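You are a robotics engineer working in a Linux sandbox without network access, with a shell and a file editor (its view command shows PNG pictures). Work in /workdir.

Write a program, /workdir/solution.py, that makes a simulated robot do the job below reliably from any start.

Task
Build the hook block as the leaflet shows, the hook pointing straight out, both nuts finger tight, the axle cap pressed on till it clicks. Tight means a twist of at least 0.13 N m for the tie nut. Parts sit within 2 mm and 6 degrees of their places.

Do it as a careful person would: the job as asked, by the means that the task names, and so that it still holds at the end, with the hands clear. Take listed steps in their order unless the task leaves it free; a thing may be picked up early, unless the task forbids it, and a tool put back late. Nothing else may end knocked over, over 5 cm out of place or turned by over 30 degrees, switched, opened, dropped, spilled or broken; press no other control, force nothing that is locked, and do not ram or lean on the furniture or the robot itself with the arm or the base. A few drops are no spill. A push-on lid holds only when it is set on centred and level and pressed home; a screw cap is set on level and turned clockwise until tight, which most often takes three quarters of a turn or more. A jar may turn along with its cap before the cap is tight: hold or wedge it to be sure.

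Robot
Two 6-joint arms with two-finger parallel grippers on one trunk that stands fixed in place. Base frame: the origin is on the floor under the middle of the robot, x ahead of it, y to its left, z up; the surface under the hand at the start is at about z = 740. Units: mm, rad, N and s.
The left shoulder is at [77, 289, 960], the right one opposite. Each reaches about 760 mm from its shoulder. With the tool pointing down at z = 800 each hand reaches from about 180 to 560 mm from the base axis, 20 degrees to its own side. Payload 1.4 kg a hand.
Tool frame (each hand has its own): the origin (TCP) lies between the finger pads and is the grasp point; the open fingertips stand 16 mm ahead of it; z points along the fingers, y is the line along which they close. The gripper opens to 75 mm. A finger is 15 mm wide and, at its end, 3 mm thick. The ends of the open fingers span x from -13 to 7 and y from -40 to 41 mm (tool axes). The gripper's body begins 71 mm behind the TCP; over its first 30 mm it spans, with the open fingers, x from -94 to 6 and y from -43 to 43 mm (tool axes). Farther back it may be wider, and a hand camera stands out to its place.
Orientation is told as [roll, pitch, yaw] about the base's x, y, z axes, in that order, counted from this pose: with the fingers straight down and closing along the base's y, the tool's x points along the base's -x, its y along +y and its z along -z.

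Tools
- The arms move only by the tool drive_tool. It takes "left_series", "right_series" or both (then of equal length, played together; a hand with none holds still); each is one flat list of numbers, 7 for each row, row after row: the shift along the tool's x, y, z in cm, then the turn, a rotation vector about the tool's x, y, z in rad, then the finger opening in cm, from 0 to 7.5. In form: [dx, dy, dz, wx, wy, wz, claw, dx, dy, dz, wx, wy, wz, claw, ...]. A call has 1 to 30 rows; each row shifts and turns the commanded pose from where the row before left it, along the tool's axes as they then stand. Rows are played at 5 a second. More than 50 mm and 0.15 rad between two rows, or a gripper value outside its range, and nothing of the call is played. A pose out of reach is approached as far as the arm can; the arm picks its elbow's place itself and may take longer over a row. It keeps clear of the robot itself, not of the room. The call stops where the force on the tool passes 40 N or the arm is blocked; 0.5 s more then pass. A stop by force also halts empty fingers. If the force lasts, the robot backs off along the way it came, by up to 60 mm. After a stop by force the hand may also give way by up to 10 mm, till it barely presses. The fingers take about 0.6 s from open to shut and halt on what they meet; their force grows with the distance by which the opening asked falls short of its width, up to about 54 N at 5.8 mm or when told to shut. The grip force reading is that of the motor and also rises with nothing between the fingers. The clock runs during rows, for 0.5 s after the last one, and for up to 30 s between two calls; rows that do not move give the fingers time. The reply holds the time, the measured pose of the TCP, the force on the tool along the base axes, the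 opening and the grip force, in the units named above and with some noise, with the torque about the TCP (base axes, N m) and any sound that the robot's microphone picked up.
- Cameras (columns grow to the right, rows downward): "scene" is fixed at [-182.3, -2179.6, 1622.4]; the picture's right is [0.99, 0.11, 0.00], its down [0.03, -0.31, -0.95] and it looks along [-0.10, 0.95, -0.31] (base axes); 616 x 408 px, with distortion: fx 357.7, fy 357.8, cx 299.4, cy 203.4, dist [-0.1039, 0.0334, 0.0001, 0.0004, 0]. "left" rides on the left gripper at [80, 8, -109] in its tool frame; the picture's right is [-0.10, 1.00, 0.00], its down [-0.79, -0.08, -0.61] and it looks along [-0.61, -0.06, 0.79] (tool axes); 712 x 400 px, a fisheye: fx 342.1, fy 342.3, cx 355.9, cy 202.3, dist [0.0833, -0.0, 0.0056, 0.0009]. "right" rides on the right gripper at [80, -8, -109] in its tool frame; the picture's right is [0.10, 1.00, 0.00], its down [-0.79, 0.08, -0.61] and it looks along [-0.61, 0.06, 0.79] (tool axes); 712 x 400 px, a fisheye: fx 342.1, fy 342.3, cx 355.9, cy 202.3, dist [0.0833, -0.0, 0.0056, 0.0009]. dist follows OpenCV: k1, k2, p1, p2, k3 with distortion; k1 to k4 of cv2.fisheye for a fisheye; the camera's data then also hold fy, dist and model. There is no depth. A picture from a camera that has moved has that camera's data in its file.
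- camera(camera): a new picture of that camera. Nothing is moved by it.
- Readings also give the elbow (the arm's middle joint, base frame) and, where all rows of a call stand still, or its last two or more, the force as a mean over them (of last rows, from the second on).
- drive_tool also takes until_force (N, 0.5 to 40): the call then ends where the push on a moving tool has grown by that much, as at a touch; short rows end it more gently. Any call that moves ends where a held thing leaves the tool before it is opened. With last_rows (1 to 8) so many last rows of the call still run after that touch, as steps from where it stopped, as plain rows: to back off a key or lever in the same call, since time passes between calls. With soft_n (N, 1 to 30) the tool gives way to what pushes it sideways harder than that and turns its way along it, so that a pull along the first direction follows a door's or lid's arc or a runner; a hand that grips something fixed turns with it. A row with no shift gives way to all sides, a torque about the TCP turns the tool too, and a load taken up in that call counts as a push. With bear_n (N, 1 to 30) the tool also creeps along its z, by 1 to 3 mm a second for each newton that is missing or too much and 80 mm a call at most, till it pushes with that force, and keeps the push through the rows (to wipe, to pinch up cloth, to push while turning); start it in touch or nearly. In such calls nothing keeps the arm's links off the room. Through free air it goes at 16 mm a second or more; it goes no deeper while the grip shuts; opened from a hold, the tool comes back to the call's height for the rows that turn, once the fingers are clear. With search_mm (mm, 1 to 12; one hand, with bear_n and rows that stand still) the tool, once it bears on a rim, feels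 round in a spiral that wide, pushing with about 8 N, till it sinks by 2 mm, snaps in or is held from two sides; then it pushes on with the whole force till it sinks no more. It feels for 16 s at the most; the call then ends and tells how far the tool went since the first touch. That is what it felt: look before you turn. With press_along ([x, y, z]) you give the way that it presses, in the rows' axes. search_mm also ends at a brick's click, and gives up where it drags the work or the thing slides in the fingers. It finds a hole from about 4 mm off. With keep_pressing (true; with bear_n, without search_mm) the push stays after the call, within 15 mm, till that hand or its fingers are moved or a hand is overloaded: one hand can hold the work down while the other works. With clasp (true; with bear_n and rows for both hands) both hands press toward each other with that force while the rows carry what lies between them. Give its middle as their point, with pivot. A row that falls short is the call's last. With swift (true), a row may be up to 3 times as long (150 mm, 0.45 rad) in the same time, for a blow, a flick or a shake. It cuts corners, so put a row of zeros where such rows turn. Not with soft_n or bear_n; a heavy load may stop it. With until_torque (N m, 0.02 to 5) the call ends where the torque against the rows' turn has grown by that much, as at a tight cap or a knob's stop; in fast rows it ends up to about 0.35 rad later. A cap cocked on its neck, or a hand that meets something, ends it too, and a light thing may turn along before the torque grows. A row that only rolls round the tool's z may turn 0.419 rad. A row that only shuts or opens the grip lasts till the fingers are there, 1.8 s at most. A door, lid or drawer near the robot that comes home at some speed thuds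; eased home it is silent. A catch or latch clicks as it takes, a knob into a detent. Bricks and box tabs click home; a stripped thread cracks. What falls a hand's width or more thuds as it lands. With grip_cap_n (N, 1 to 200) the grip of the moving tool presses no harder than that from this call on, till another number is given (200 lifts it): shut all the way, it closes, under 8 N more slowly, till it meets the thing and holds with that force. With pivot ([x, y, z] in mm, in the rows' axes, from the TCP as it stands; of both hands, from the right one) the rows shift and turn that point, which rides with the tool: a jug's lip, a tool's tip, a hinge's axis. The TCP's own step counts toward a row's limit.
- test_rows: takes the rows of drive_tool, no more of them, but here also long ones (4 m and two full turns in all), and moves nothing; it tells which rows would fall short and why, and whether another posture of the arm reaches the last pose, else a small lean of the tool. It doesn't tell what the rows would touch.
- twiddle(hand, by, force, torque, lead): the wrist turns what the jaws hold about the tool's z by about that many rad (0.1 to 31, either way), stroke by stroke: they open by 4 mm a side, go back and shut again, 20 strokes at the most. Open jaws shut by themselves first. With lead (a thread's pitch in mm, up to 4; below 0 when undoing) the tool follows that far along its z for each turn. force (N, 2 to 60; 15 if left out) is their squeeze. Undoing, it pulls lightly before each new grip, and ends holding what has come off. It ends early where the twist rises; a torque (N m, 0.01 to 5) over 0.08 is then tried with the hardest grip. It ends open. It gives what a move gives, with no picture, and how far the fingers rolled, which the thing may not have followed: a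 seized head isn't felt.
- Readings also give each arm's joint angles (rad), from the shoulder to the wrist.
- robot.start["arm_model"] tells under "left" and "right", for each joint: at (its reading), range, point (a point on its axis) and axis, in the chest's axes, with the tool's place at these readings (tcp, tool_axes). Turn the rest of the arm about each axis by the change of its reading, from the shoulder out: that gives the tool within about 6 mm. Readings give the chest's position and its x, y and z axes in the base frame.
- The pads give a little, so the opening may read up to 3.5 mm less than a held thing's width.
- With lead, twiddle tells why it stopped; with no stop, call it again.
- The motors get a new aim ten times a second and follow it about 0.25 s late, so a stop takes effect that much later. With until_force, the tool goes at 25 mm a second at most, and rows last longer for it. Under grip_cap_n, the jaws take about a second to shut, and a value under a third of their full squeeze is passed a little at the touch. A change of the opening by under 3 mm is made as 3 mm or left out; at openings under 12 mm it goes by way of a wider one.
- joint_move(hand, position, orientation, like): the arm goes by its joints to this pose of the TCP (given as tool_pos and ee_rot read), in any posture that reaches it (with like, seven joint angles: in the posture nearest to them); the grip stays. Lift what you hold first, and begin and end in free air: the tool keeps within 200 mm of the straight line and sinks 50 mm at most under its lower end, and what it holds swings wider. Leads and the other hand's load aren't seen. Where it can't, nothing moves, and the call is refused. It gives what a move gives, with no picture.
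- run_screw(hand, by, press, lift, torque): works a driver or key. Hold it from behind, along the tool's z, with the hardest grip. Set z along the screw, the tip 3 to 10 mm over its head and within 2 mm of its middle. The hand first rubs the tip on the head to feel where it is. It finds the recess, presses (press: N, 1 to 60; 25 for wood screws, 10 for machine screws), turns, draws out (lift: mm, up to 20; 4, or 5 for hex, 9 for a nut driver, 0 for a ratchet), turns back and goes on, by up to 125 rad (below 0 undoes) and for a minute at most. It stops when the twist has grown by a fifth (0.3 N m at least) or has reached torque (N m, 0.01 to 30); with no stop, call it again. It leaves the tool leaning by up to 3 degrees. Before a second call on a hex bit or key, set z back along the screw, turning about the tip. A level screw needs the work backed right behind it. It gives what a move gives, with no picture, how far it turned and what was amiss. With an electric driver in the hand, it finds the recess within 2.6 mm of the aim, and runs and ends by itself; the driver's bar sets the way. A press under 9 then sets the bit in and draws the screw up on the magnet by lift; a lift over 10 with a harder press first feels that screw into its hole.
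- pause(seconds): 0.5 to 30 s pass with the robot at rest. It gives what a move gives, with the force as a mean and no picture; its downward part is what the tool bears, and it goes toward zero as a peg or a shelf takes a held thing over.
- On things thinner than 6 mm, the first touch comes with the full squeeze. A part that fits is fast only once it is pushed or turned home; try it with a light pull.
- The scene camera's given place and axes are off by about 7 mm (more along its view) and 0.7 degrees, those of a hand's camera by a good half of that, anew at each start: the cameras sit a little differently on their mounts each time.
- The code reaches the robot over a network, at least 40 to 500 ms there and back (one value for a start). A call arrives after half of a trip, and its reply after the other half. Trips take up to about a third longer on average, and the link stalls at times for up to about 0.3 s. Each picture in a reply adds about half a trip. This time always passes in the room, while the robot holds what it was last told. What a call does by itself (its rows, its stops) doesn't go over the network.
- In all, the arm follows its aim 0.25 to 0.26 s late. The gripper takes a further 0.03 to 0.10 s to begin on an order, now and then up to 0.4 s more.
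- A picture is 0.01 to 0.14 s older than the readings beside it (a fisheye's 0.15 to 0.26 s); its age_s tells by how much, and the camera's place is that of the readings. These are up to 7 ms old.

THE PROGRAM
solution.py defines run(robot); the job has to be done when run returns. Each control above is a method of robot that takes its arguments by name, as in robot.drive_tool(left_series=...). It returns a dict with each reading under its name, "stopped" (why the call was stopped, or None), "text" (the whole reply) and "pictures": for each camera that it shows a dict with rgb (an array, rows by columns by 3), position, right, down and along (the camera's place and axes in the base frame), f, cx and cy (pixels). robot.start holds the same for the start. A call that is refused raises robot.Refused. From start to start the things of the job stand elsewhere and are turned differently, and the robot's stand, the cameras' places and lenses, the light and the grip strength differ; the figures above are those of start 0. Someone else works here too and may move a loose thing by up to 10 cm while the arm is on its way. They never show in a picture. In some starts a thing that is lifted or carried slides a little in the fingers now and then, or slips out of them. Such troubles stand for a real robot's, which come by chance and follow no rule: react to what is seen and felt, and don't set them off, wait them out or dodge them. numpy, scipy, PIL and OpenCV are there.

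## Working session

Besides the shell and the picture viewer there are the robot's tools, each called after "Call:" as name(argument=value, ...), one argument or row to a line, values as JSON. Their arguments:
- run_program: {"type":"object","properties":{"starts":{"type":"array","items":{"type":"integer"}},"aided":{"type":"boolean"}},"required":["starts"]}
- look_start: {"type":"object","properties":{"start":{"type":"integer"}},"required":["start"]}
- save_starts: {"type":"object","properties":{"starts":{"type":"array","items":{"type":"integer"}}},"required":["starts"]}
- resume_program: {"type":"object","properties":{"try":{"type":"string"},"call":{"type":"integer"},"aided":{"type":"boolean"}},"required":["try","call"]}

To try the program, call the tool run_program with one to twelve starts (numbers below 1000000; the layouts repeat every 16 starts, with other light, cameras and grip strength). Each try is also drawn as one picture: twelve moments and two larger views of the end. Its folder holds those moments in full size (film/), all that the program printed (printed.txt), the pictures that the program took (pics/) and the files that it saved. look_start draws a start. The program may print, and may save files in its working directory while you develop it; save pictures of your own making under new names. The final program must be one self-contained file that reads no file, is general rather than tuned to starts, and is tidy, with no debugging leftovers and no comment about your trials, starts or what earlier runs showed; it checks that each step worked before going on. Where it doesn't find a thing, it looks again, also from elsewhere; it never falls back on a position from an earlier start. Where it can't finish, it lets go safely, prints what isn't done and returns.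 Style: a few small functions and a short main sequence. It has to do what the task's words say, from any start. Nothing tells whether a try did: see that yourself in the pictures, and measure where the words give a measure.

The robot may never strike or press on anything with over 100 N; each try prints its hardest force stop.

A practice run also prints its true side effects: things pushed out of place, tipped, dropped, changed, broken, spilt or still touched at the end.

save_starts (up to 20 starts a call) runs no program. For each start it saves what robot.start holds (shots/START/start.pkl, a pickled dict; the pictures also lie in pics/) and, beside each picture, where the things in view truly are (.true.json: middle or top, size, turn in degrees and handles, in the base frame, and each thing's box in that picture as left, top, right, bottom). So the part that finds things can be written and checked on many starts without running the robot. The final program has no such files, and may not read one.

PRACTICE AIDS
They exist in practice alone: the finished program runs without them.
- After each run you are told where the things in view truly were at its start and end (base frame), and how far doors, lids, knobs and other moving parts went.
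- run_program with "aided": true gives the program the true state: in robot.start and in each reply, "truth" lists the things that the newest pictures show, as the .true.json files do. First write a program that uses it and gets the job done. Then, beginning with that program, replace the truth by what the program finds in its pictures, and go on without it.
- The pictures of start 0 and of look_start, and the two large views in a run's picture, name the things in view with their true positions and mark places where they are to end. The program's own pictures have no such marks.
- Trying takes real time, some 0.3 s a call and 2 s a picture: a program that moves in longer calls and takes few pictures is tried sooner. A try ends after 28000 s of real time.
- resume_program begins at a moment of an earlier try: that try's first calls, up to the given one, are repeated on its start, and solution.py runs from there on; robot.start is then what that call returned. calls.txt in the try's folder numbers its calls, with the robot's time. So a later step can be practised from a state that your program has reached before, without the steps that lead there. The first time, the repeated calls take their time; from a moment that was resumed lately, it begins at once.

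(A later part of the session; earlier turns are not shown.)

View /workdir/tmp/ov0.png

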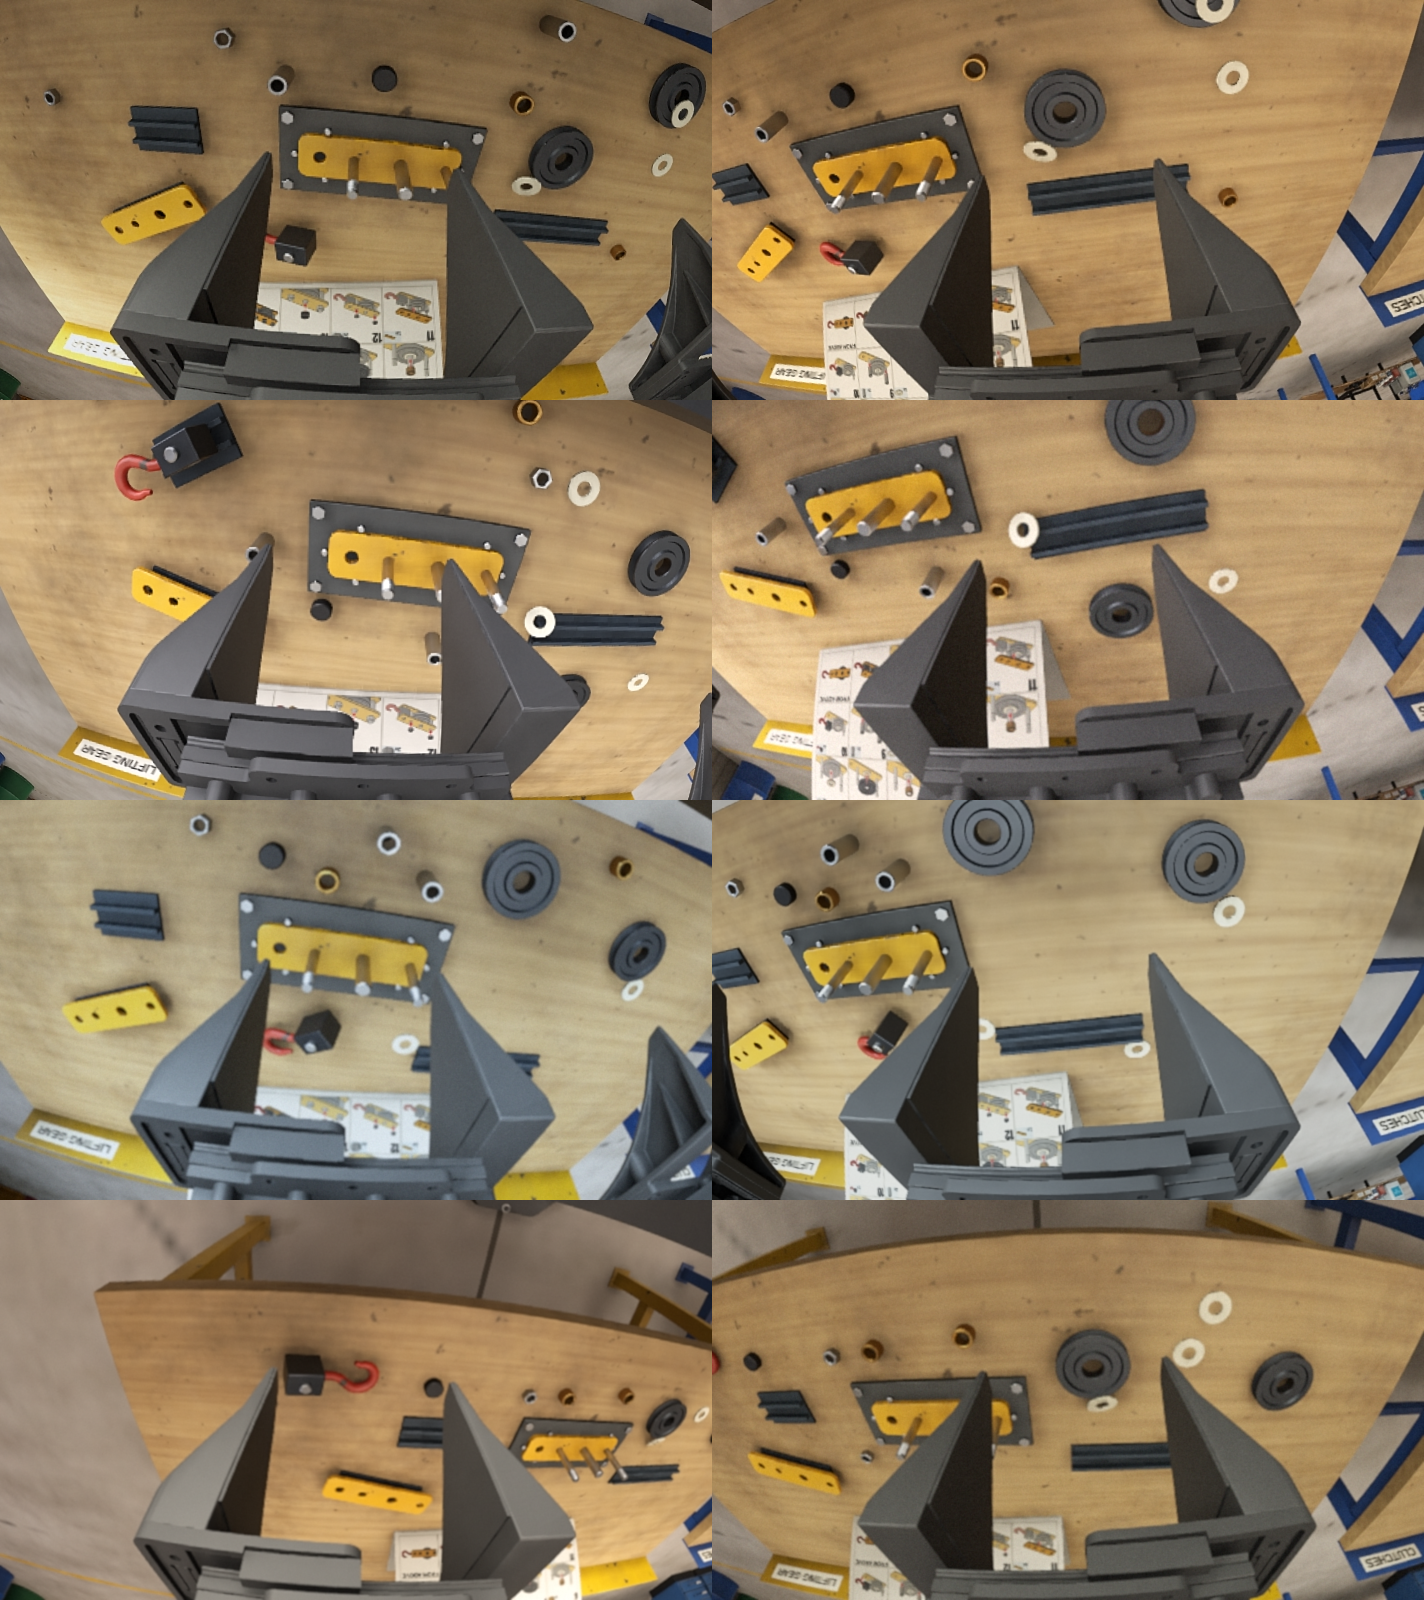

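View /workdir/tmp/ov1.png

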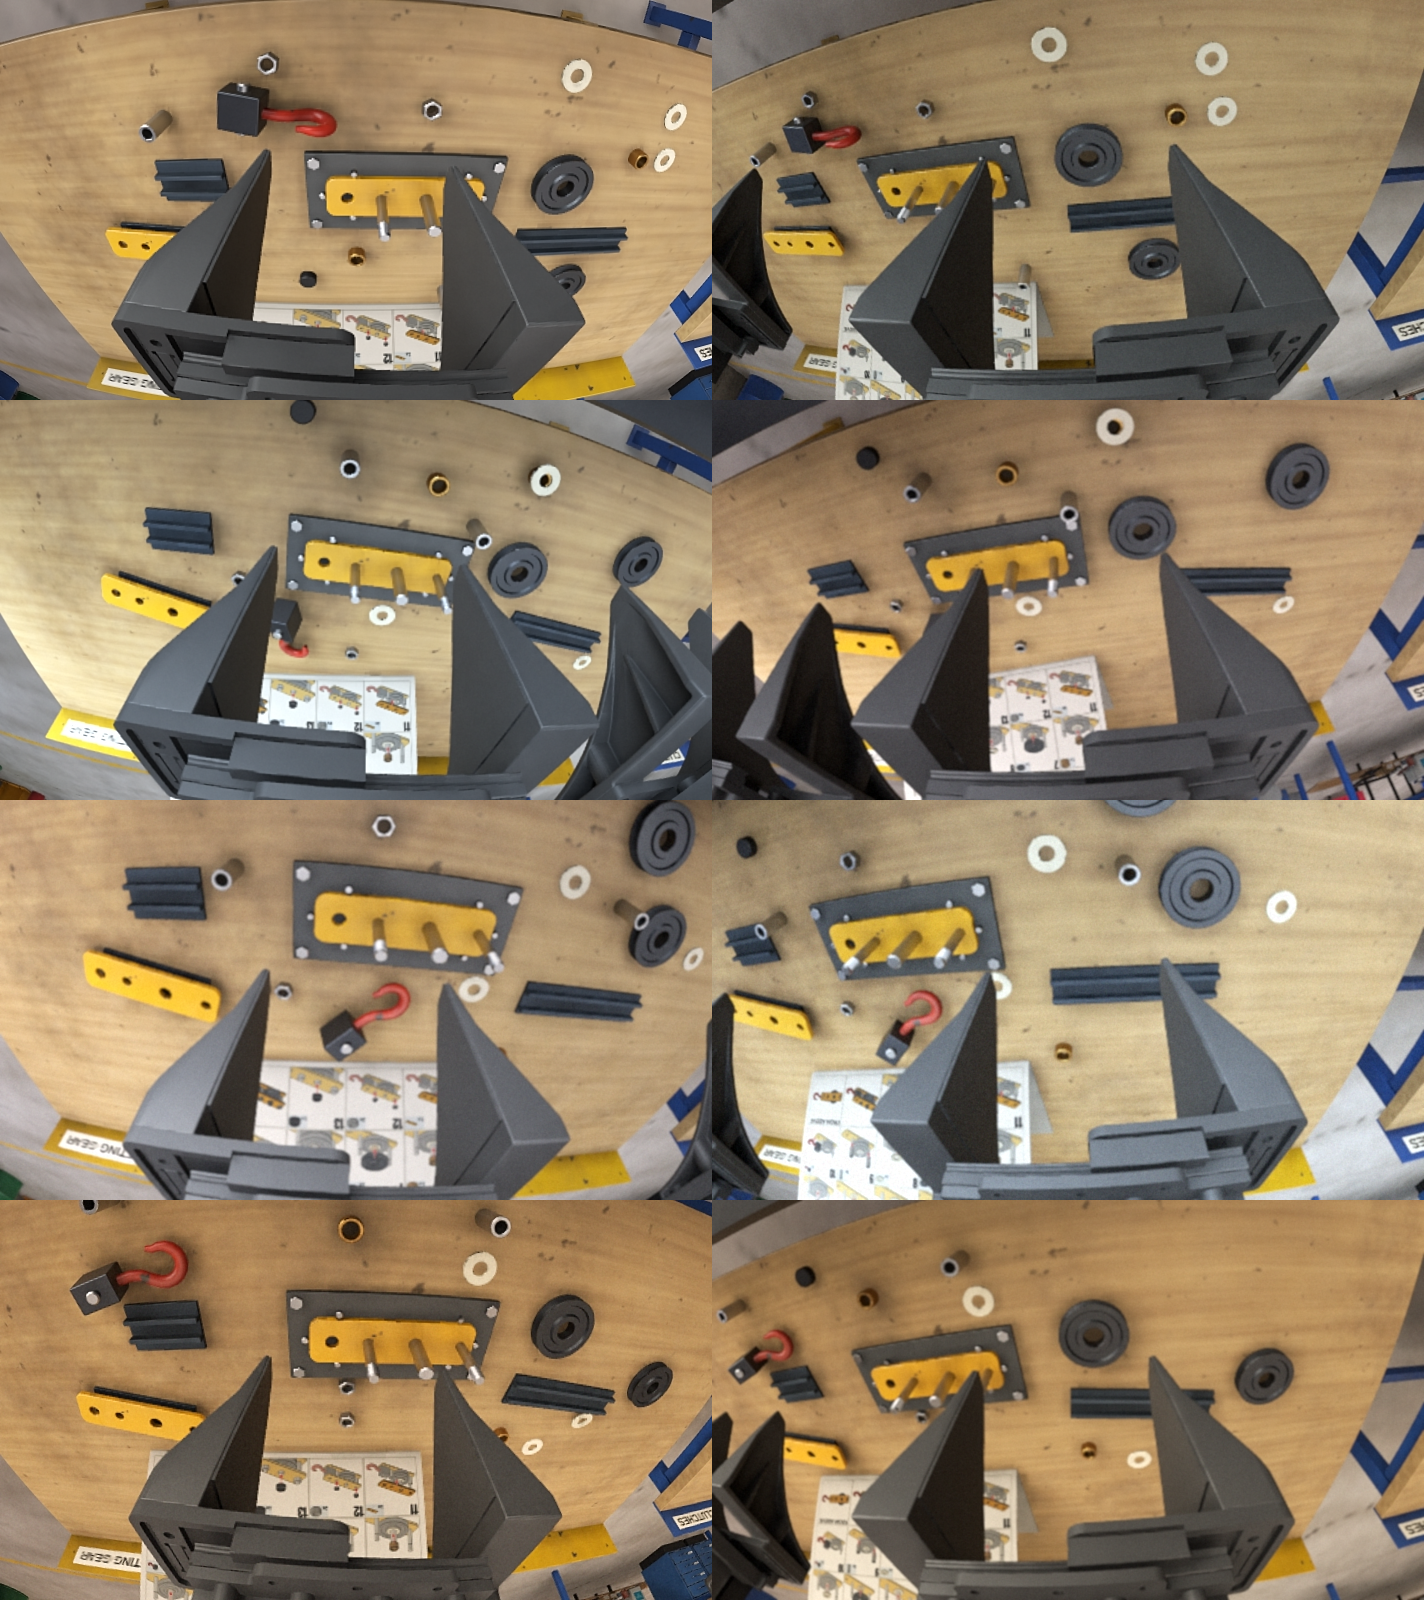

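View /workdir/tmp/ov2.png

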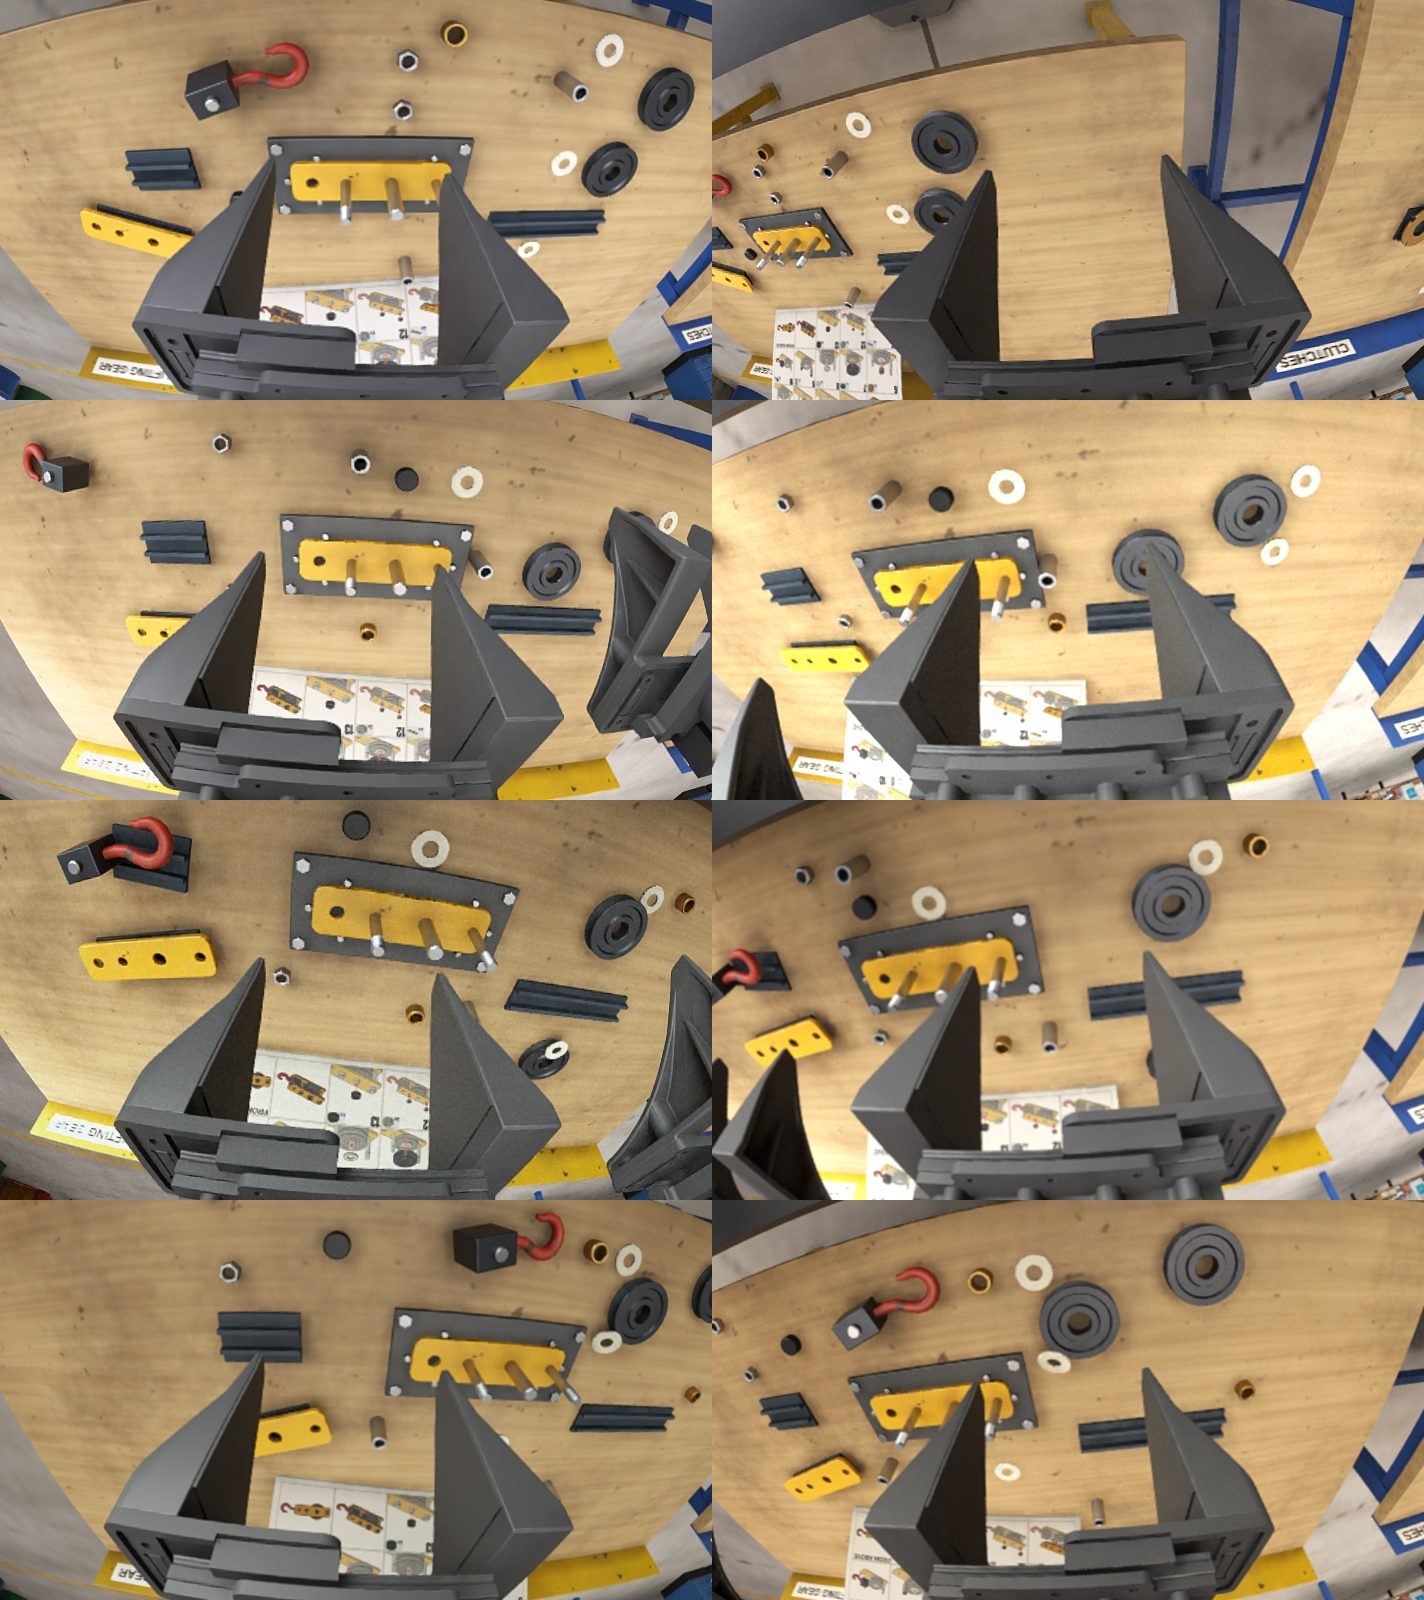

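View /workdir/tmp/ov3.png

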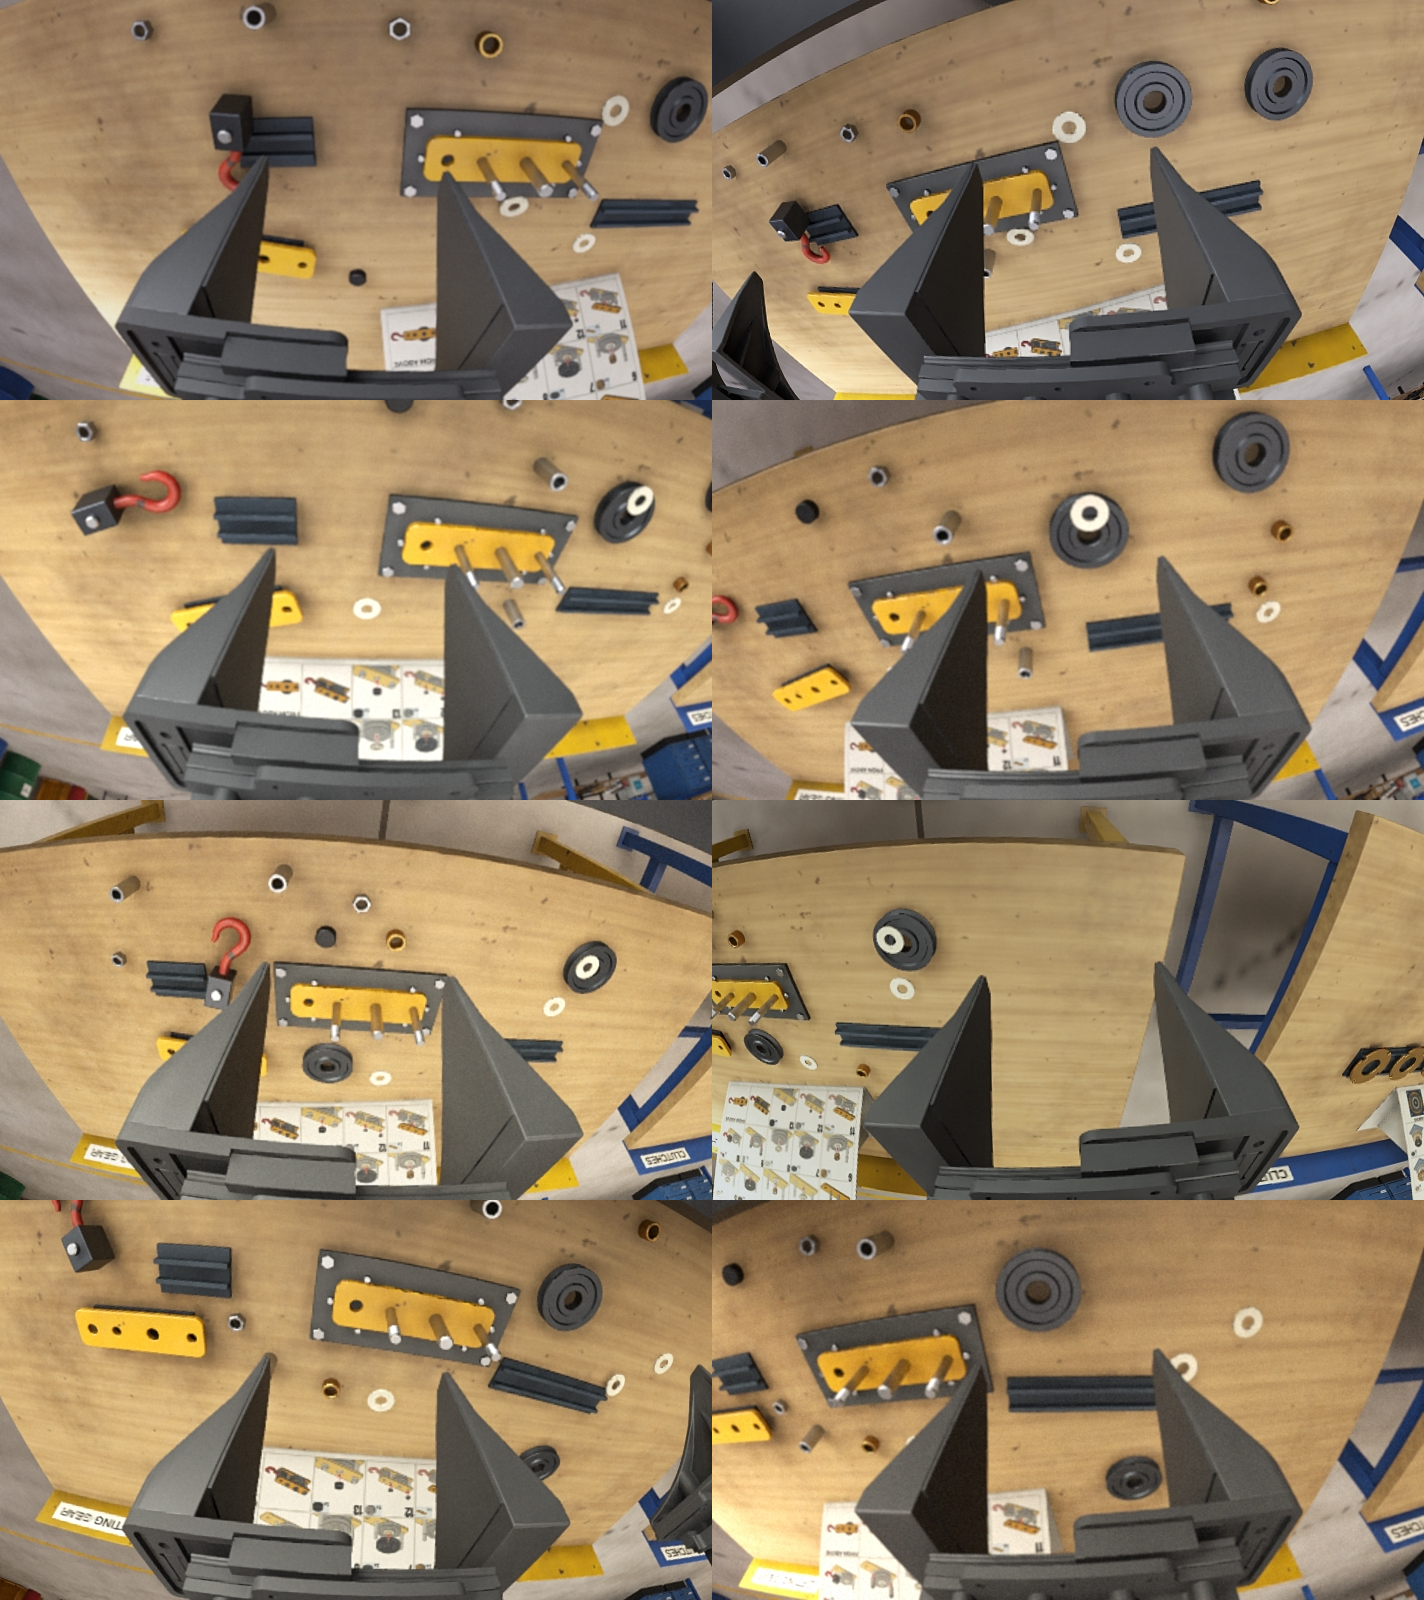

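```bash
cd /workdir; tail -n +120 tmp/truth_all.txt | sed -e 's/\.0//g' | awk '{$1=$1};1' | sed -e 's/\[38, 38, 3\]//; s/\[24, 24, 16\]//; s/\[84, 84, 16\]//; s/\[20, 20, 42\]//; s/\[19, 22, 12\]//; s/\[26, 26, 13\]//; s/\[124, 59, 56\]//; s/\[188, 54, 8\]//; s/\[188, 54, 75\]//; s/0 \[740, 7[0-9][0-9]\]//' | tr '\n' ';' | sed -e 's/START/\nSTART/g'
```

```text
axle cap [245, -167, 746]  74 ;crosshead with hook [332, -301, 759]  101 14 [715, 803];drilled cheek [527, -358, 760]  -103 0 [756, 764];hook rest [400, -290, 748] [90, 60, 16] -90 ;rope sheave [384, 186, 748]  56 ;rope sheave [468, 416, 748]  -97 ;sheave bush [294, -84, 748]  121 ;sheave bush [574, 162, 748]  -151 ;sheave washer [326, 56, 741]  15 ;sheave washer [547, 310, 745]  35 10 [738, 751];sheave washer [610, 240, 741]  12 ;spacer tube [252, -319, 761]  -81 ;spacer tube [273, 48, 761]  -95 ;studded cheek [415, -29, 786]  -90 0 [748, 823];tie nut [483, -78, 746]  -19 ;tie nut [540, -76, 746]  73 ;
START 8 [246.1, 473.9, 1011.6] [316, -107.4, 971.2] [-0, 0, 960.1] [01, -002, 004];axle cap [499, -245, 746]  -84 ;crosshead with hook [333, -199, 760]  103 20 [712, 807];drilled cheek [553, -411, 760]  -109 0 [756, 764];hook rest [450, -340, 748] [90, 60, 16] -90 ;long washer rest [550, 190, 748] [200, 50, 16] -90 ;rope sheave [336, 298, 748]  0 ;rope sheave [447, 254, 748]  98 ;sheave bush [293, -5, 748]  -175 ;sheave washer [290, 183, 741]  15 ;sheave washer [443, 176, 741]  179 ;sheave washer [606, 181, 741]  -118 ;spacer tube [331, 131, 761]  30 ;spacer tube [622, -21, 761]  -142 ;studded cheek [465, -79, 786]  -90 0 [748, 823];tie nut [322, -48, 746]  89 ;tie nut [376, -48, 746]  -15 ;
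START 9 [270.9, 39.5, 970.9] [294.5, -157, 1014.3] [0.1, 0.1, 960.1] [0, -004, -003];axle cap [310, -102, 746]  162 ;crosshead with hook [283, -555, 759]  -104 14 [715, 803];drilled cheek [540, -405, 760]  -90 0 [756, 764];long washer rest [500, 140, 748] [200, 50, 16] -90 ;rope sheave [353, 233, 748]  -94 ;rope sheave [414, 117, 748]  -3 ;sheave bush [498, 0, 748]  170 ;sheave bush [528, -130, 748]  126 ;sheave washer [308, -30, 741]  -65 ;sheave washer [318, 300, 741]  141 ;sheave washer [411, 282, 741]  149 ;spacer tube [290, -156, 761]  -23 ;spacer tube [404, 2, 761]  121 ;studded cheek [415, -129, 786]  -90 0 [748, 823];tie nut [276, -310, 746]  -35 ;tie nut [471, -319, 746]  -124 ;
START 10 [265.1, 67.1, 970.9] [301.2, -145, 971] [0.1, -0.1, 960.2] [-005, 0, -002];axle cap [277, -141, 746]  7 ;crosshead with hook [307, -362, 777]  103 0 [748, 805];drilled cheek [444, -374, 760]  -81 0 [756, 764];hook rest [326, -352, 748] [90, 60, 16] -100 ;rope sheave [325, 189, 748]  -102 ;rope sheave [567, 207, 748]  46 ;sheave bush [267, 281, 748]  117 ;sheave bush [497, -32, 748]  50 ;sheave washer [279, 228, 741]  1 ;sheave washer [289, -66, 741]  -151 ;sheave washer [532, 207, 757]  -47 0 [756, 759];spacer tube [231, -127, 761]  173 ;spacer tube [480, 35, 761]  -86 ;studded cheek [365, -79, 786]  -90 0 [748, 823];tie nut [224, -201, 746]  154 ;tie nut [460, -205, 746]  -150 ;
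START 11 [271.2, 38.3, 970.7] [310.4, -296.9, 970.7] [-0.1, -0, 959.8] [0, -003, -003];axle cap [298, -309, 746]  161 ;crosshead with hook [275, -137, 759]  105 14 [715, 803];drilled cheek [535, -404, 760]  -73 0 [756, 764];hook rest [400, -390, 748] [90, 60, 16] -90 ;rope sheave [280, 190, 748]  -160 ;rope sheave [329, 57, 748]  -69 ;sheave bush [271, -37, 748]  175 ;sheave bush [444, 262, 748]  116 ;sheave washer [273, 17, 741]  -90 ;sheave washer [374, 24, 750]  -68 28 [737, 763];sheave washer [554, -73, 741]  -57 ;spacer tube [516, -252, 761]  -65 ;spacer tube [647, 55, 761]  -26 ;studded cheek [415, -129, 786]  -90 0 [748, 823];tie nut [243, -429, 746]  151 ;tie nut [325, -415, 746]  135 ;
START 12 [269.6, 51.8, 992] [310.6, -244, 970.9] [0.1, -0, 960.1] [-005, -007, -002];axle cap [616, -248, 746]  -73 ;crosshead with hook [402, -380, 764]  -7 9 [726, 801];drilled cheek [559, -399, 760]  -101 0 [756, 764];hook rest [400, -340, 748] [90, 60, 16] -90 ;rope sheave [334, 153, 748]  -140 ;rope sheave [342, 306, 748]  -71 ;sheave bush [238, 293, 748]  102 ;sheave bush [289, -121, 748]  -60 ;sheave washer [348, 55, 741]  166 ;sheave washer [485, -47, 746]  -134 14 [738, 754];sheave washer [557, 95, 741]  170 ;spacer tube [262, -334, 761]  -162 ;spacer tube [510, -104, 761]  -149 ;studded cheek [415, -79, 786]  -90 0 [748, 823];tie nut [263, -466, 746]  -9 ;tie nut [279, -208, 746]  30 ;
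START 13 [308.9, 127, 970.9] [339.6, -199.1, 971.8] [0, -0.1, 960.1] [-006, -002, -004];axle cap [310, -152, 746]  104 ;crosshead with hook [412, -426, 759]  98 14 [715, 803];drilled cheek [590, -336, 760]  -74 0 [756, 764];hook rest [450, -290, 748] [90, 60, 16] -90 ;rope sheave [322, 333, 748]  57 ;rope sheave [393, 155, 748]  -91 ;sheave bush [419, 390, 748]  128 ;sheave bush [498, 373, 748]  -154 ;sheave washer [368, 158, 757]  -130 0 [756, 759];sheave washer [553, 406, 741]  179 ;sheave washer [584, -154, 741]  121 ;spacer tube [358, 14, 761]  157 ;spacer tube [565, 53, 761]  105 ;studded cheek [465, -29, 786]  -90 0 [748, 823];tie nut [294, -47, 746]  -77 ;tie nut [335, -465, 746]  -70 ;
START 14 [258.1, 461.8, 1018] [251.3, -106, 1024.6] [-0.1, -0, 959.9] [01, -002, 002];axle cap [367, -129, 746]  100 ;crosshead with hook [402, -256, 759]  166 14 [715, 803];drilled cheek [590, -310, 760]  -95 0 [756, 764];hook rest [450, -340, 748] [90, 60, 16] -90 ;rope sheave [371, 257, 748]  -60 ;rope sheave [598, -117, 748]  -85 ;sheave bush [363, -42, 748]  155 ;sheave bush [636, 106, 748]  165 ;sheave washer [365, 242, 757]  72 0 [756, 759];sheave washer [452, 233, 741]  -173 ;sheave washer [635, -23, 741]  -88 ;spacer tube [289, -181, 761]  97 ;spacer tube [305, -377, 761]  -120 ;studded cheek [465, -79, 786]  -90 0 [748, 823];tie nut [319, -89, 746]  -112 ;tie nut [417, -430, 746]  -41 ;
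START 15 [272.6, 24.1, 970.9] [299.6, -256.7, 1008.1] [-0.1, 0.1, 960.1] [-002, -004, -004];axle cap [218, -354, 746]  73 ;crosshead with hook [287, -581, 759]  -150 14 [715, 803];drilled cheek [430, -519, 760]  -89 0 [756, 764];long washer rest [437, 54, 748] [200, 50, 16] -95 ;rope sheave [302, 7, 748]  -68 ;rope sheave [593, 112, 748]  -158 ;sheave bush [190, 78, 748]  -47 ;sheave bush [489, -262, 748]  100 ;sheave washer [354, 241, 741]  121 ;sheave washer [409, 165, 745]  8 11 [738, 751];sheave washer [503, -190, 741]  16 ;spacer tube [230, -141, 761]  13 ;spacer tube [460, -346, 761]  -95 ;studded cheek [365, -179, 786]  -90 0 [748, 823];tie nut [214, -227, 746]  64 ;tie nut [410, -388, 746]  -162 ;
```

```bash
cd /workdir; cat > solution.py <<'EOF'
import numpy as np
from scipy.spatial.transform import Rotation as Rot
R0=np.diag([-1.,1,-1])
def ori(r,p,y): return Rot.from_euler('xyz',[r,p,y]).as_matrix()@R0
def pose(rep,h): return np.array(rep[h+'_tool_pos']), ori(*rep[h+'_ee_rot'])
def rows(p0,Ra,p1,Rb,g):
    rv=Rot.from_matrix(Ra.T@Rb).as_rotvec()
    n=int(max(1,np.ceil(np.linalg.norm(p1-p0)/30),np.ceil(np.linalg.norm(rv)/0.12)))
    out=[];R=Ra
    for i in range(n):
        out+=list(R.T@(p1-p0)/n/10)+list(rv/n)+[g/10]
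        R=R@Rot.from_rotvec(rv/n).as_matrix()
    return [float(v) for v in out]
def run(robot):
    rep=robot.start
    print([k for k in rep])
    print([m for m in dir(robot) if not m.startswith('_')])
    def go(h,p,e,g=75):
        nonlocal rep
        p0,Ra=pose(rep,h)
        s=rows(p0,Ra,np.array(p,float),ori(*e),g)
        t=robot.test_rows(**{h+'_series':s})
        print('TEST',{k:v for k,v in t.items() if k!='pictures'})
        rep=robot.drive_tool(**{h+'_series':s})
        print('GO',p,e);print(rep['text']); print([k for k in rep], list(rep.get('pictures',{})))
    go('left',[300,250,980],[0,0,0])
    go('right',[480,-230,950],[0,-0.5,0])
    r=robot.camera(camera='right'); print(r['text'],list(r))
    go('right',[560,-230,950],[0,-0.8,0])
    r=robot.camera(camera='right')
    go('right',[600,-230,1000],[0,-1.0,0])
    r=robot.camera(camera='right')
    r=robot.camera(camera='scene')
EOF
```

```text
(no output)
```

Call:
run_program(
  starts=[0],
  aided=true,
)

```text
start 0: the program ran to its end; ended at 9 s after 12 calls; force stops 0; side effects: none; picture: runs/002_start0/film.png
truly, at the start (base frame, mm): sheave washer middle [367.0, 284.0, 741.0], turned -46.0 degrees; sheave bush middle [322.0, 18.0, 748.0], turned -3.0 degrees; rope sheave middle [382.0, 99.0, 748.0], turned -84.0 degrees; sheave washer middle [284.0, 250.0, 757.0], turned -105.0 degrees; sheave bush middle [534.0, 301.0, 748.0], turned 163.0 degrees; rope sheave middle [266.0, 238.0, 748.0], turned 80.0 degrees; sheave washer middle [428.0, 65.0, 750.0], turned -133.0 degrees; spacer tube middle [233.0, 24.0, 761.0], turned -116.0 degrees; spacer tube middle [325.0, -241.0, 761.0], turned -165.0 degrees; crosshead with hook middle [547.0, -262.0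, 759.0], turned -85.0 degrees; drilled cheek middle [531.0, -440.0, 760.0], turned -64.0 degrees; tie nut middle [289.0, -305.0, 746.0], turned 132.0 degrees; tie nut middle [356.0, -558.0, 746.0], turned -174.0 degrees; axle cap middle [319.0, -137.0, 746.0], turned -132.0 degrees; studded cheek middle [415.0, -129.0, 786.0], turned -90.0 degrees; long washer rest middle [500.0, 140.0, 748.0], turned -90.0 degrees
truly, at the end (base frame, mm): sheave washer middle [367.0, 284.0, 741.0], turned -46.0 degrees; sheave bush middle [322.0, 18.0, 748.0], turned -3.0 degrees; rope sheave middle [382.0, 99.0, 748.0], turned -84.0 degrees; sheave washer middle [284.0, 250.0, 757.0], turned -105.0 degrees; sheave bush middle [534.0, 301.0, 748.0], turned 163.0 degrees; rope sheave middle [266.0, 238.0, 748.0], turned 80.0 degrees; sheave washer middle [428.0, 65.0, 750.0], turned -133.0 degrees; spacer tube middle [233.0, 24.0, 761.0], turned -116.0 degrees; spacer tube middle [325.0, -241.0, 761.0], turned -165.0 degrees; crosshead with hook middle [547.0, -262.0, 759.0], turned -85.0 degrees; drilled cheek middle [531.0, -440.0, 760.0], turned -64.0 degrees; tie nut middle [289.0, -305.0, 746.0], turned 132.0 degrees; tie nut middle [356.0, -558.0, 746.0], turned -174.0 degrees; axle cap middle [319.0, -137.0, 746.0], turned -132.0 degrees; leaflet middle [749.0, -199.0, 873.0], turned -81.0 degrees; studded cheek middle [415.0, -129.0, 786.0], turned -90.0 degrees
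e': [233.0, 24.0, 761.0], 'size': [20.0, 20.0, 42.0], 'yaw': -116.0, 'tilt': 0, 'foot_top_z': [740.0, 782.0]}, {'name': 'spacer tube', 'centre': [325.0, -241.0, 761.0], 'size': [20.0, 20.0, 42.0], 'yaw': -165.0, 'tilt': 0, 'foot_top_z': [740.0, 782.0]}, {'name': 'crosshead with hook', 'centre': [547.0, -262.0, 759.0], 'size': [124.0, 59.0, 56.0], 'yaw': -85.0, 'tilt': 14, 'foot_top_z': [715.0, 803.0]}, {'name': 'drilled cheek', 'centre': [531.0, -440.0, 760.0], 'size': [188.0, 54.0, 8.0], 'yaw': -64.0, 'tilt': 0, 'foot_top_z': [756.0, 764.0]}, {'name': 'tie nut', 'centre': [289.0, -305.0, 746.0], 'size': [19.0, 22.0, 12.0], 'yaw': 132.0, 'tilt': 0, 'foot_top_z': [740.0, 752.0]}, {'name': 'tie nut', 'centre': [356.0, -558.0, 746.0], 'size': [19.0, 22.0, 12.0], 'yaw': -174.0, 'tilt': 0, 'foot_top_z': [740.0, 752.0]}, {'name': 'axle cap', 'centre': [319.0, -137.0, 746.0], 'size': [26.0, 26.0, 13.0], 'yaw': -132.0, 'tilt': 0, 'foot_top_z': [740.0, 753.0]}, {'name': 'leaflet', 'centre': [749.0, -199.0, 873.0], 'size': [420.0, 193.0, 265.0], 'yaw': -81.0, 'tilt': 0, 'foot_top_z': [740.0, 1005.0]}, {'name': 'studded cheek', 'centre': [415.0, -129.0, 786.0], 'size': [188.0, 54.0, 75.0], 'yaw': -90.0, 'tilt': 0, 'foot_top_z': [748.0, 823.0]}]}
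GO [600, -230, 1000] [0, -1.0, 0]
time: 7.9
left_tool_pos: [302.2, 251.0, 978.6]
left_ee_rot: [0.004, -0.002, 0.002]
left_ft_force: [1.4, 0.9, 1.0]
left_wrist_torque: [-0.01, 0.02, 0.03]
left_gripper_width: 74.9
left_finger_force: 0.1
left_joint angles: [0.171, 0.066, 0.0, 1.761, 1.311, 1.574, 0.173]
left_elbow: [97.0, 294.0, 1222.9]
right_tool_pos: [599.9, -229.4, 999.0]
right_ee_rot: [-0.005, -0.996, 0.005]
right_ft_force: [-4.5, 0.2, -1.6]
right_wrist_torque: [-0.04, 0.04, -0.01]
right_gripper_width: 74.9
right_finger_force: 0.0
right_joint angles: [0.166, 0.384, 0.0, 1.578, 0.19, 1.709, 0.087]
right_elbow: [177.0, -280.0, 1204.9]
right joints allow a turn about the tool's z of: [1.92, -2.094]
chest position: [-0.2, -0.1, 960.1]
chest axes: [[1.0, 0.0, 0.0], [0.0, 1.0, 0.0], [0.0, 0.0, 1.0]]
['stopped', 'text', 'time', 'left_tool_pos', 'left_ee_rot', 'left_ft_force', 'left_wrist_torque', 'left_gripper_width', 'left_finger_force', 'left_joint angles', 'left_elbow', 'right_tool_pos', 'right_ee_rot', 'right_ft_force', 'right_wrist_torque', 'right_gripper_width', 'right_finger_force', 'right_joint angles', 'right_elbow', "right joints allow a turn about the tool's z of", 'chest position', 'chest axes', 'truth', 'pictures'] []
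```

```bash
cd /workdir; ls -R runs/002_start0 | head -50; cat runs/002_start0/calls.txt; cut -c1-400 runs/002_start0/printed.txt | grep -v "^left\|^chest" | head -90
```

```text
runs/002_start0:
calls.txt
film
film.png
pics
printed.txt
solution.py

runs/002_start0/film:
00_0s.png
01_0s.png
02_6s.png
03_6s.png
04_6s.png
05_6s.png
06_8s.png
07_8s.png
08_8s.png
09_8s.png
10_9s.png
11_9s.png

runs/002_start0/pics:
000_left.json
000_left.png
000_right.json
000_right.png
000_scene.json
000_scene.png
005_right.json
005_right.png
009_right.json
009_right.png
012_right.json
012_right.png
013_scene.json
013_scene.png
1 0.1 s test_rows
2 2.0 s drive_tool
3 2.2 s test_rows
4 4.3 s drive_tool
5 4.5 s camera
6 4.8 s test_rows
7 6.1 s drive_tool
8 6.3 s camera
9 6.6 s test_rows
10 7.9 s drive_tool
11 8.1 s camera
12 8.4 s camera
['stopped', 'text', 'time', 'left_tool_pos', 'left_ee_rot', 'left_ft_force', 'left_wrist_torque', 'left_gripper_width', 'left_finger_force', 'left_joint angles', 'left_elbow', 'right_tool_pos', 'right_ee_rot', 'right_ft_force', 'right_wrist_torque', 'right_gripper_width', 'right_finger_force', 'right_joint angles', 'right_elbow', 'chest position', 'chest axes', 'truth', 'pictures', 'arm_model']
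['Refused', 'start']
TEST {'stopped': None, 'text': 'every row is in reach', 'every row is in reach': '', 'truth': [{'name': 'sheave washer', 'centre': [367.0, 284.0, 741.0], 'size': [38.0, 38.0, 3.0], 'yaw': -46.0, 'tilt': 0, 'foot_top_z': [740.0, 743.0]}, {'name': 'sheave bush', 'centre': [322.0, 18.0, 748.0], 'size': [24.0, 24.0, 16.0], 'yaw': -3.0, 'tilt': 0, 'foot_top_z': [740.0, 756.0]}, {'name': 'rope sheave', 
GO [300, 250, 980] [0, 0, 0]
time: 2.0
right_tool_pos: [292.9, -160.2, 991.0]
right_ee_rot: [0.005, 0.0, 0.002]
right_ft_force: [1.0, -0.1, 0.6]
right_wrist_torque: [-0.01, -0.03, 0.02]
right_gripper_width: 74.9
right_finger_force: 0.1
right_joint angles: [0.466, 0.143, 0.0, 1.628, 1.368, 1.566, 0.464]
right_elbow: [111.9, -273.9, 1221.0]
['stopped', 'text', 'time', 'left_tool_pos', 'left_ee_rot', 'left_ft_force', 'left_wrist_torque', 'left_gripper_width', 'left_finger_force', 'left_joint angles', 'left_elbow', 'right_tool_pos', 'right_ee_rot', 'right_ft_force', 'right_wrist_torque', 'right_gripper_width', 'right_finger_force', 'right_joint angles', 'right_elbow', "left joints allow a turn about the tool's z of", 'chest position', 
TEST {'stopped': None, 'text': 'every row is in reach', 'every row is in reach': '', 'truth': [{'name': 'sheave washer', 'centre': [367.0, 284.0, 741.0], 'size': [38.0, 38.0, 3.0], 'yaw': -46.0, 'tilt': 0, 'foot_top_z': [740.0, 743.0]}, {'name': 'sheave bush', 'centre': [322.0, 18.0, 748.0], 'size': [24.0, 24.0, 16.0], 'yaw': -3.0, 'tilt': 0, 'foot_top_z': [740.0, 756.0]}, {'name': 'rope sheave', 
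GO [480, -230, 950] [0, -0.5, 0]
time: 4.3
right_tool_pos: [479.3, -230.2, 949.2]
right_ee_rot: [0.002, -0.496, -0.003]
right_ft_force: [-6.6, -0.9, -1.6]
right_wrist_torque: [-0.04, 0.09, -0.01]
right_gripper_width: 74.9
right_finger_force: 0.0
right_joint angles: [0.182, 0.307, 0.0, 1.623, 0.723, 1.656, 0.164]
right_elbow: [158.0, -281.8, 1212.2]
right joints allow a turn about the tool's z of: [1.92, -2.269]
['stopped', 'text', 'time', 'left_tool_pos', 'left_ee_rot', 'left_ft_force', 'left_wrist_torque', 'left_gripper_width', 'left_finger_force', 'left_joint angles', 'left_elbow', 'right_tool_pos', 'right_ee_rot', 'right_ft_force', 'right_wrist_torque', 'right_gripper_width', 'right_finger_force', 'right_joint angles', 'right_elbow', "right joints allow a turn about the tool's z of", 'chest position',
taken ['stopped', 'text', 'taken', 'truth', 'pictures']
TEST {'stopped': None, 'text': 'every row is in reach', 'every row is in reach': '', 'truth': [{'name': 'sheave washer', 'centre': [367.0, 284.0, 741.0], 'size': [38.0, 38.0, 3.0], 'yaw': -46.0, 'tilt': 0, 'foot_top_z': [740.0, 743.0]}, {'name': 'sheave bush', 'centre': [322.0, 18.0, 748.0], 'size': [24.0, 24.0, 16.0], 'yaw': -3.0, 'tilt': 0, 'foot_top_z': [740.0, 756.0]}, {'name': 'rope sheave', 
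GO [560, -230, 950] [0, -0.8, 0]
time: 6.1
right_tool_pos: [559.8, -229.0, 952.4]
right_ee_rot: [0.005, -0.804, -0.004]
right_ft_force: [1.8, 1.3, 1.9]
right_wrist_torque: [-0.05, 0.09, 0.0]
right_gripper_width: 74.9
right_finger_force: 0.0
right_joint angles: [0.169, 0.377, 0.0, 1.651, 0.316, 1.689, 0.12]
right_elbow: [174.9, -279.9, 1206.1]
right joints allow a turn about the tool's z of: [1.92, -2.094]
['stopped', 'text', 'time', 'left_tool_pos', 'left_ee_rot', 'left_ft_force', 'left_wrist_torque', 'left_gripper_width', 'left_finger_force', 'left_joint angles', 'left_elbow', 'right_tool_pos', 'right_ee_rot', 'right_ft_force', 'right_wrist_torque', 'right_gripper_width', 'right_finger_force', 'right_joint angles', 'right_elbow', "right joints allow a turn about the tool's z of", 'chest position',
TEST {'stopped': None, 'text': 'every row is in reach', 'every row is in reach': '', 'truth': [{'name': 'sheave washer', 'centre': [367.0, 284.0, 741.0], 'size': [38.0, 38.0, 3.0], 'yaw': -46.0, 'tilt': 0, 'foot_top_z': [740.0, 743.0]}, {'name': 'sheave bush', 'centre': [322.0, 18.0, 748.0], 'size': [24.0, 24.0, 16.0], 'yaw': -3.0, 'tilt': 0, 'foot_top_z': [740.0, 756.0]}, {'name': 'rope sheave', 
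GO [600, -230, 1000] [0, -1.0, 0]
time: 7.9
right_tool_pos: [599.9, -229.4, 999.0]
right_ee_rot: [-0.005, -0.996, 0.005]
right_ft_force: [-4.5, 0.2, -1.6]
right_wrist_torque: [-0.04, 0.04, -0.01]
right_gripper_width: 74.9
right_finger_force: 0.0
right_joint angles: [0.166, 0.384, 0.0, 1.578, 0.19, 1.709, 0.087]
right_elbow: [177.0, -280.0, 1204.9]
right joints allow a turn about the tool's z of: [1.92, -2.094]
['stopped', 'text', 'time', 'left_tool_pos', 'left_ee_rot', 'left_ft_force', 'left_wrist_torque', 'left_gripper_width', 'left_finger_force', 'left_joint angles', 'left_elbow', 'right_tool_pos', 'right_ee_rot', 'right_ft_force', 'right_wrist_torque', 'right_gripper_width', 'right_finger_force', 'right_joint angles', 'right_elbow', "right joints allow a turn about the tool's z of", 'chest position',
```

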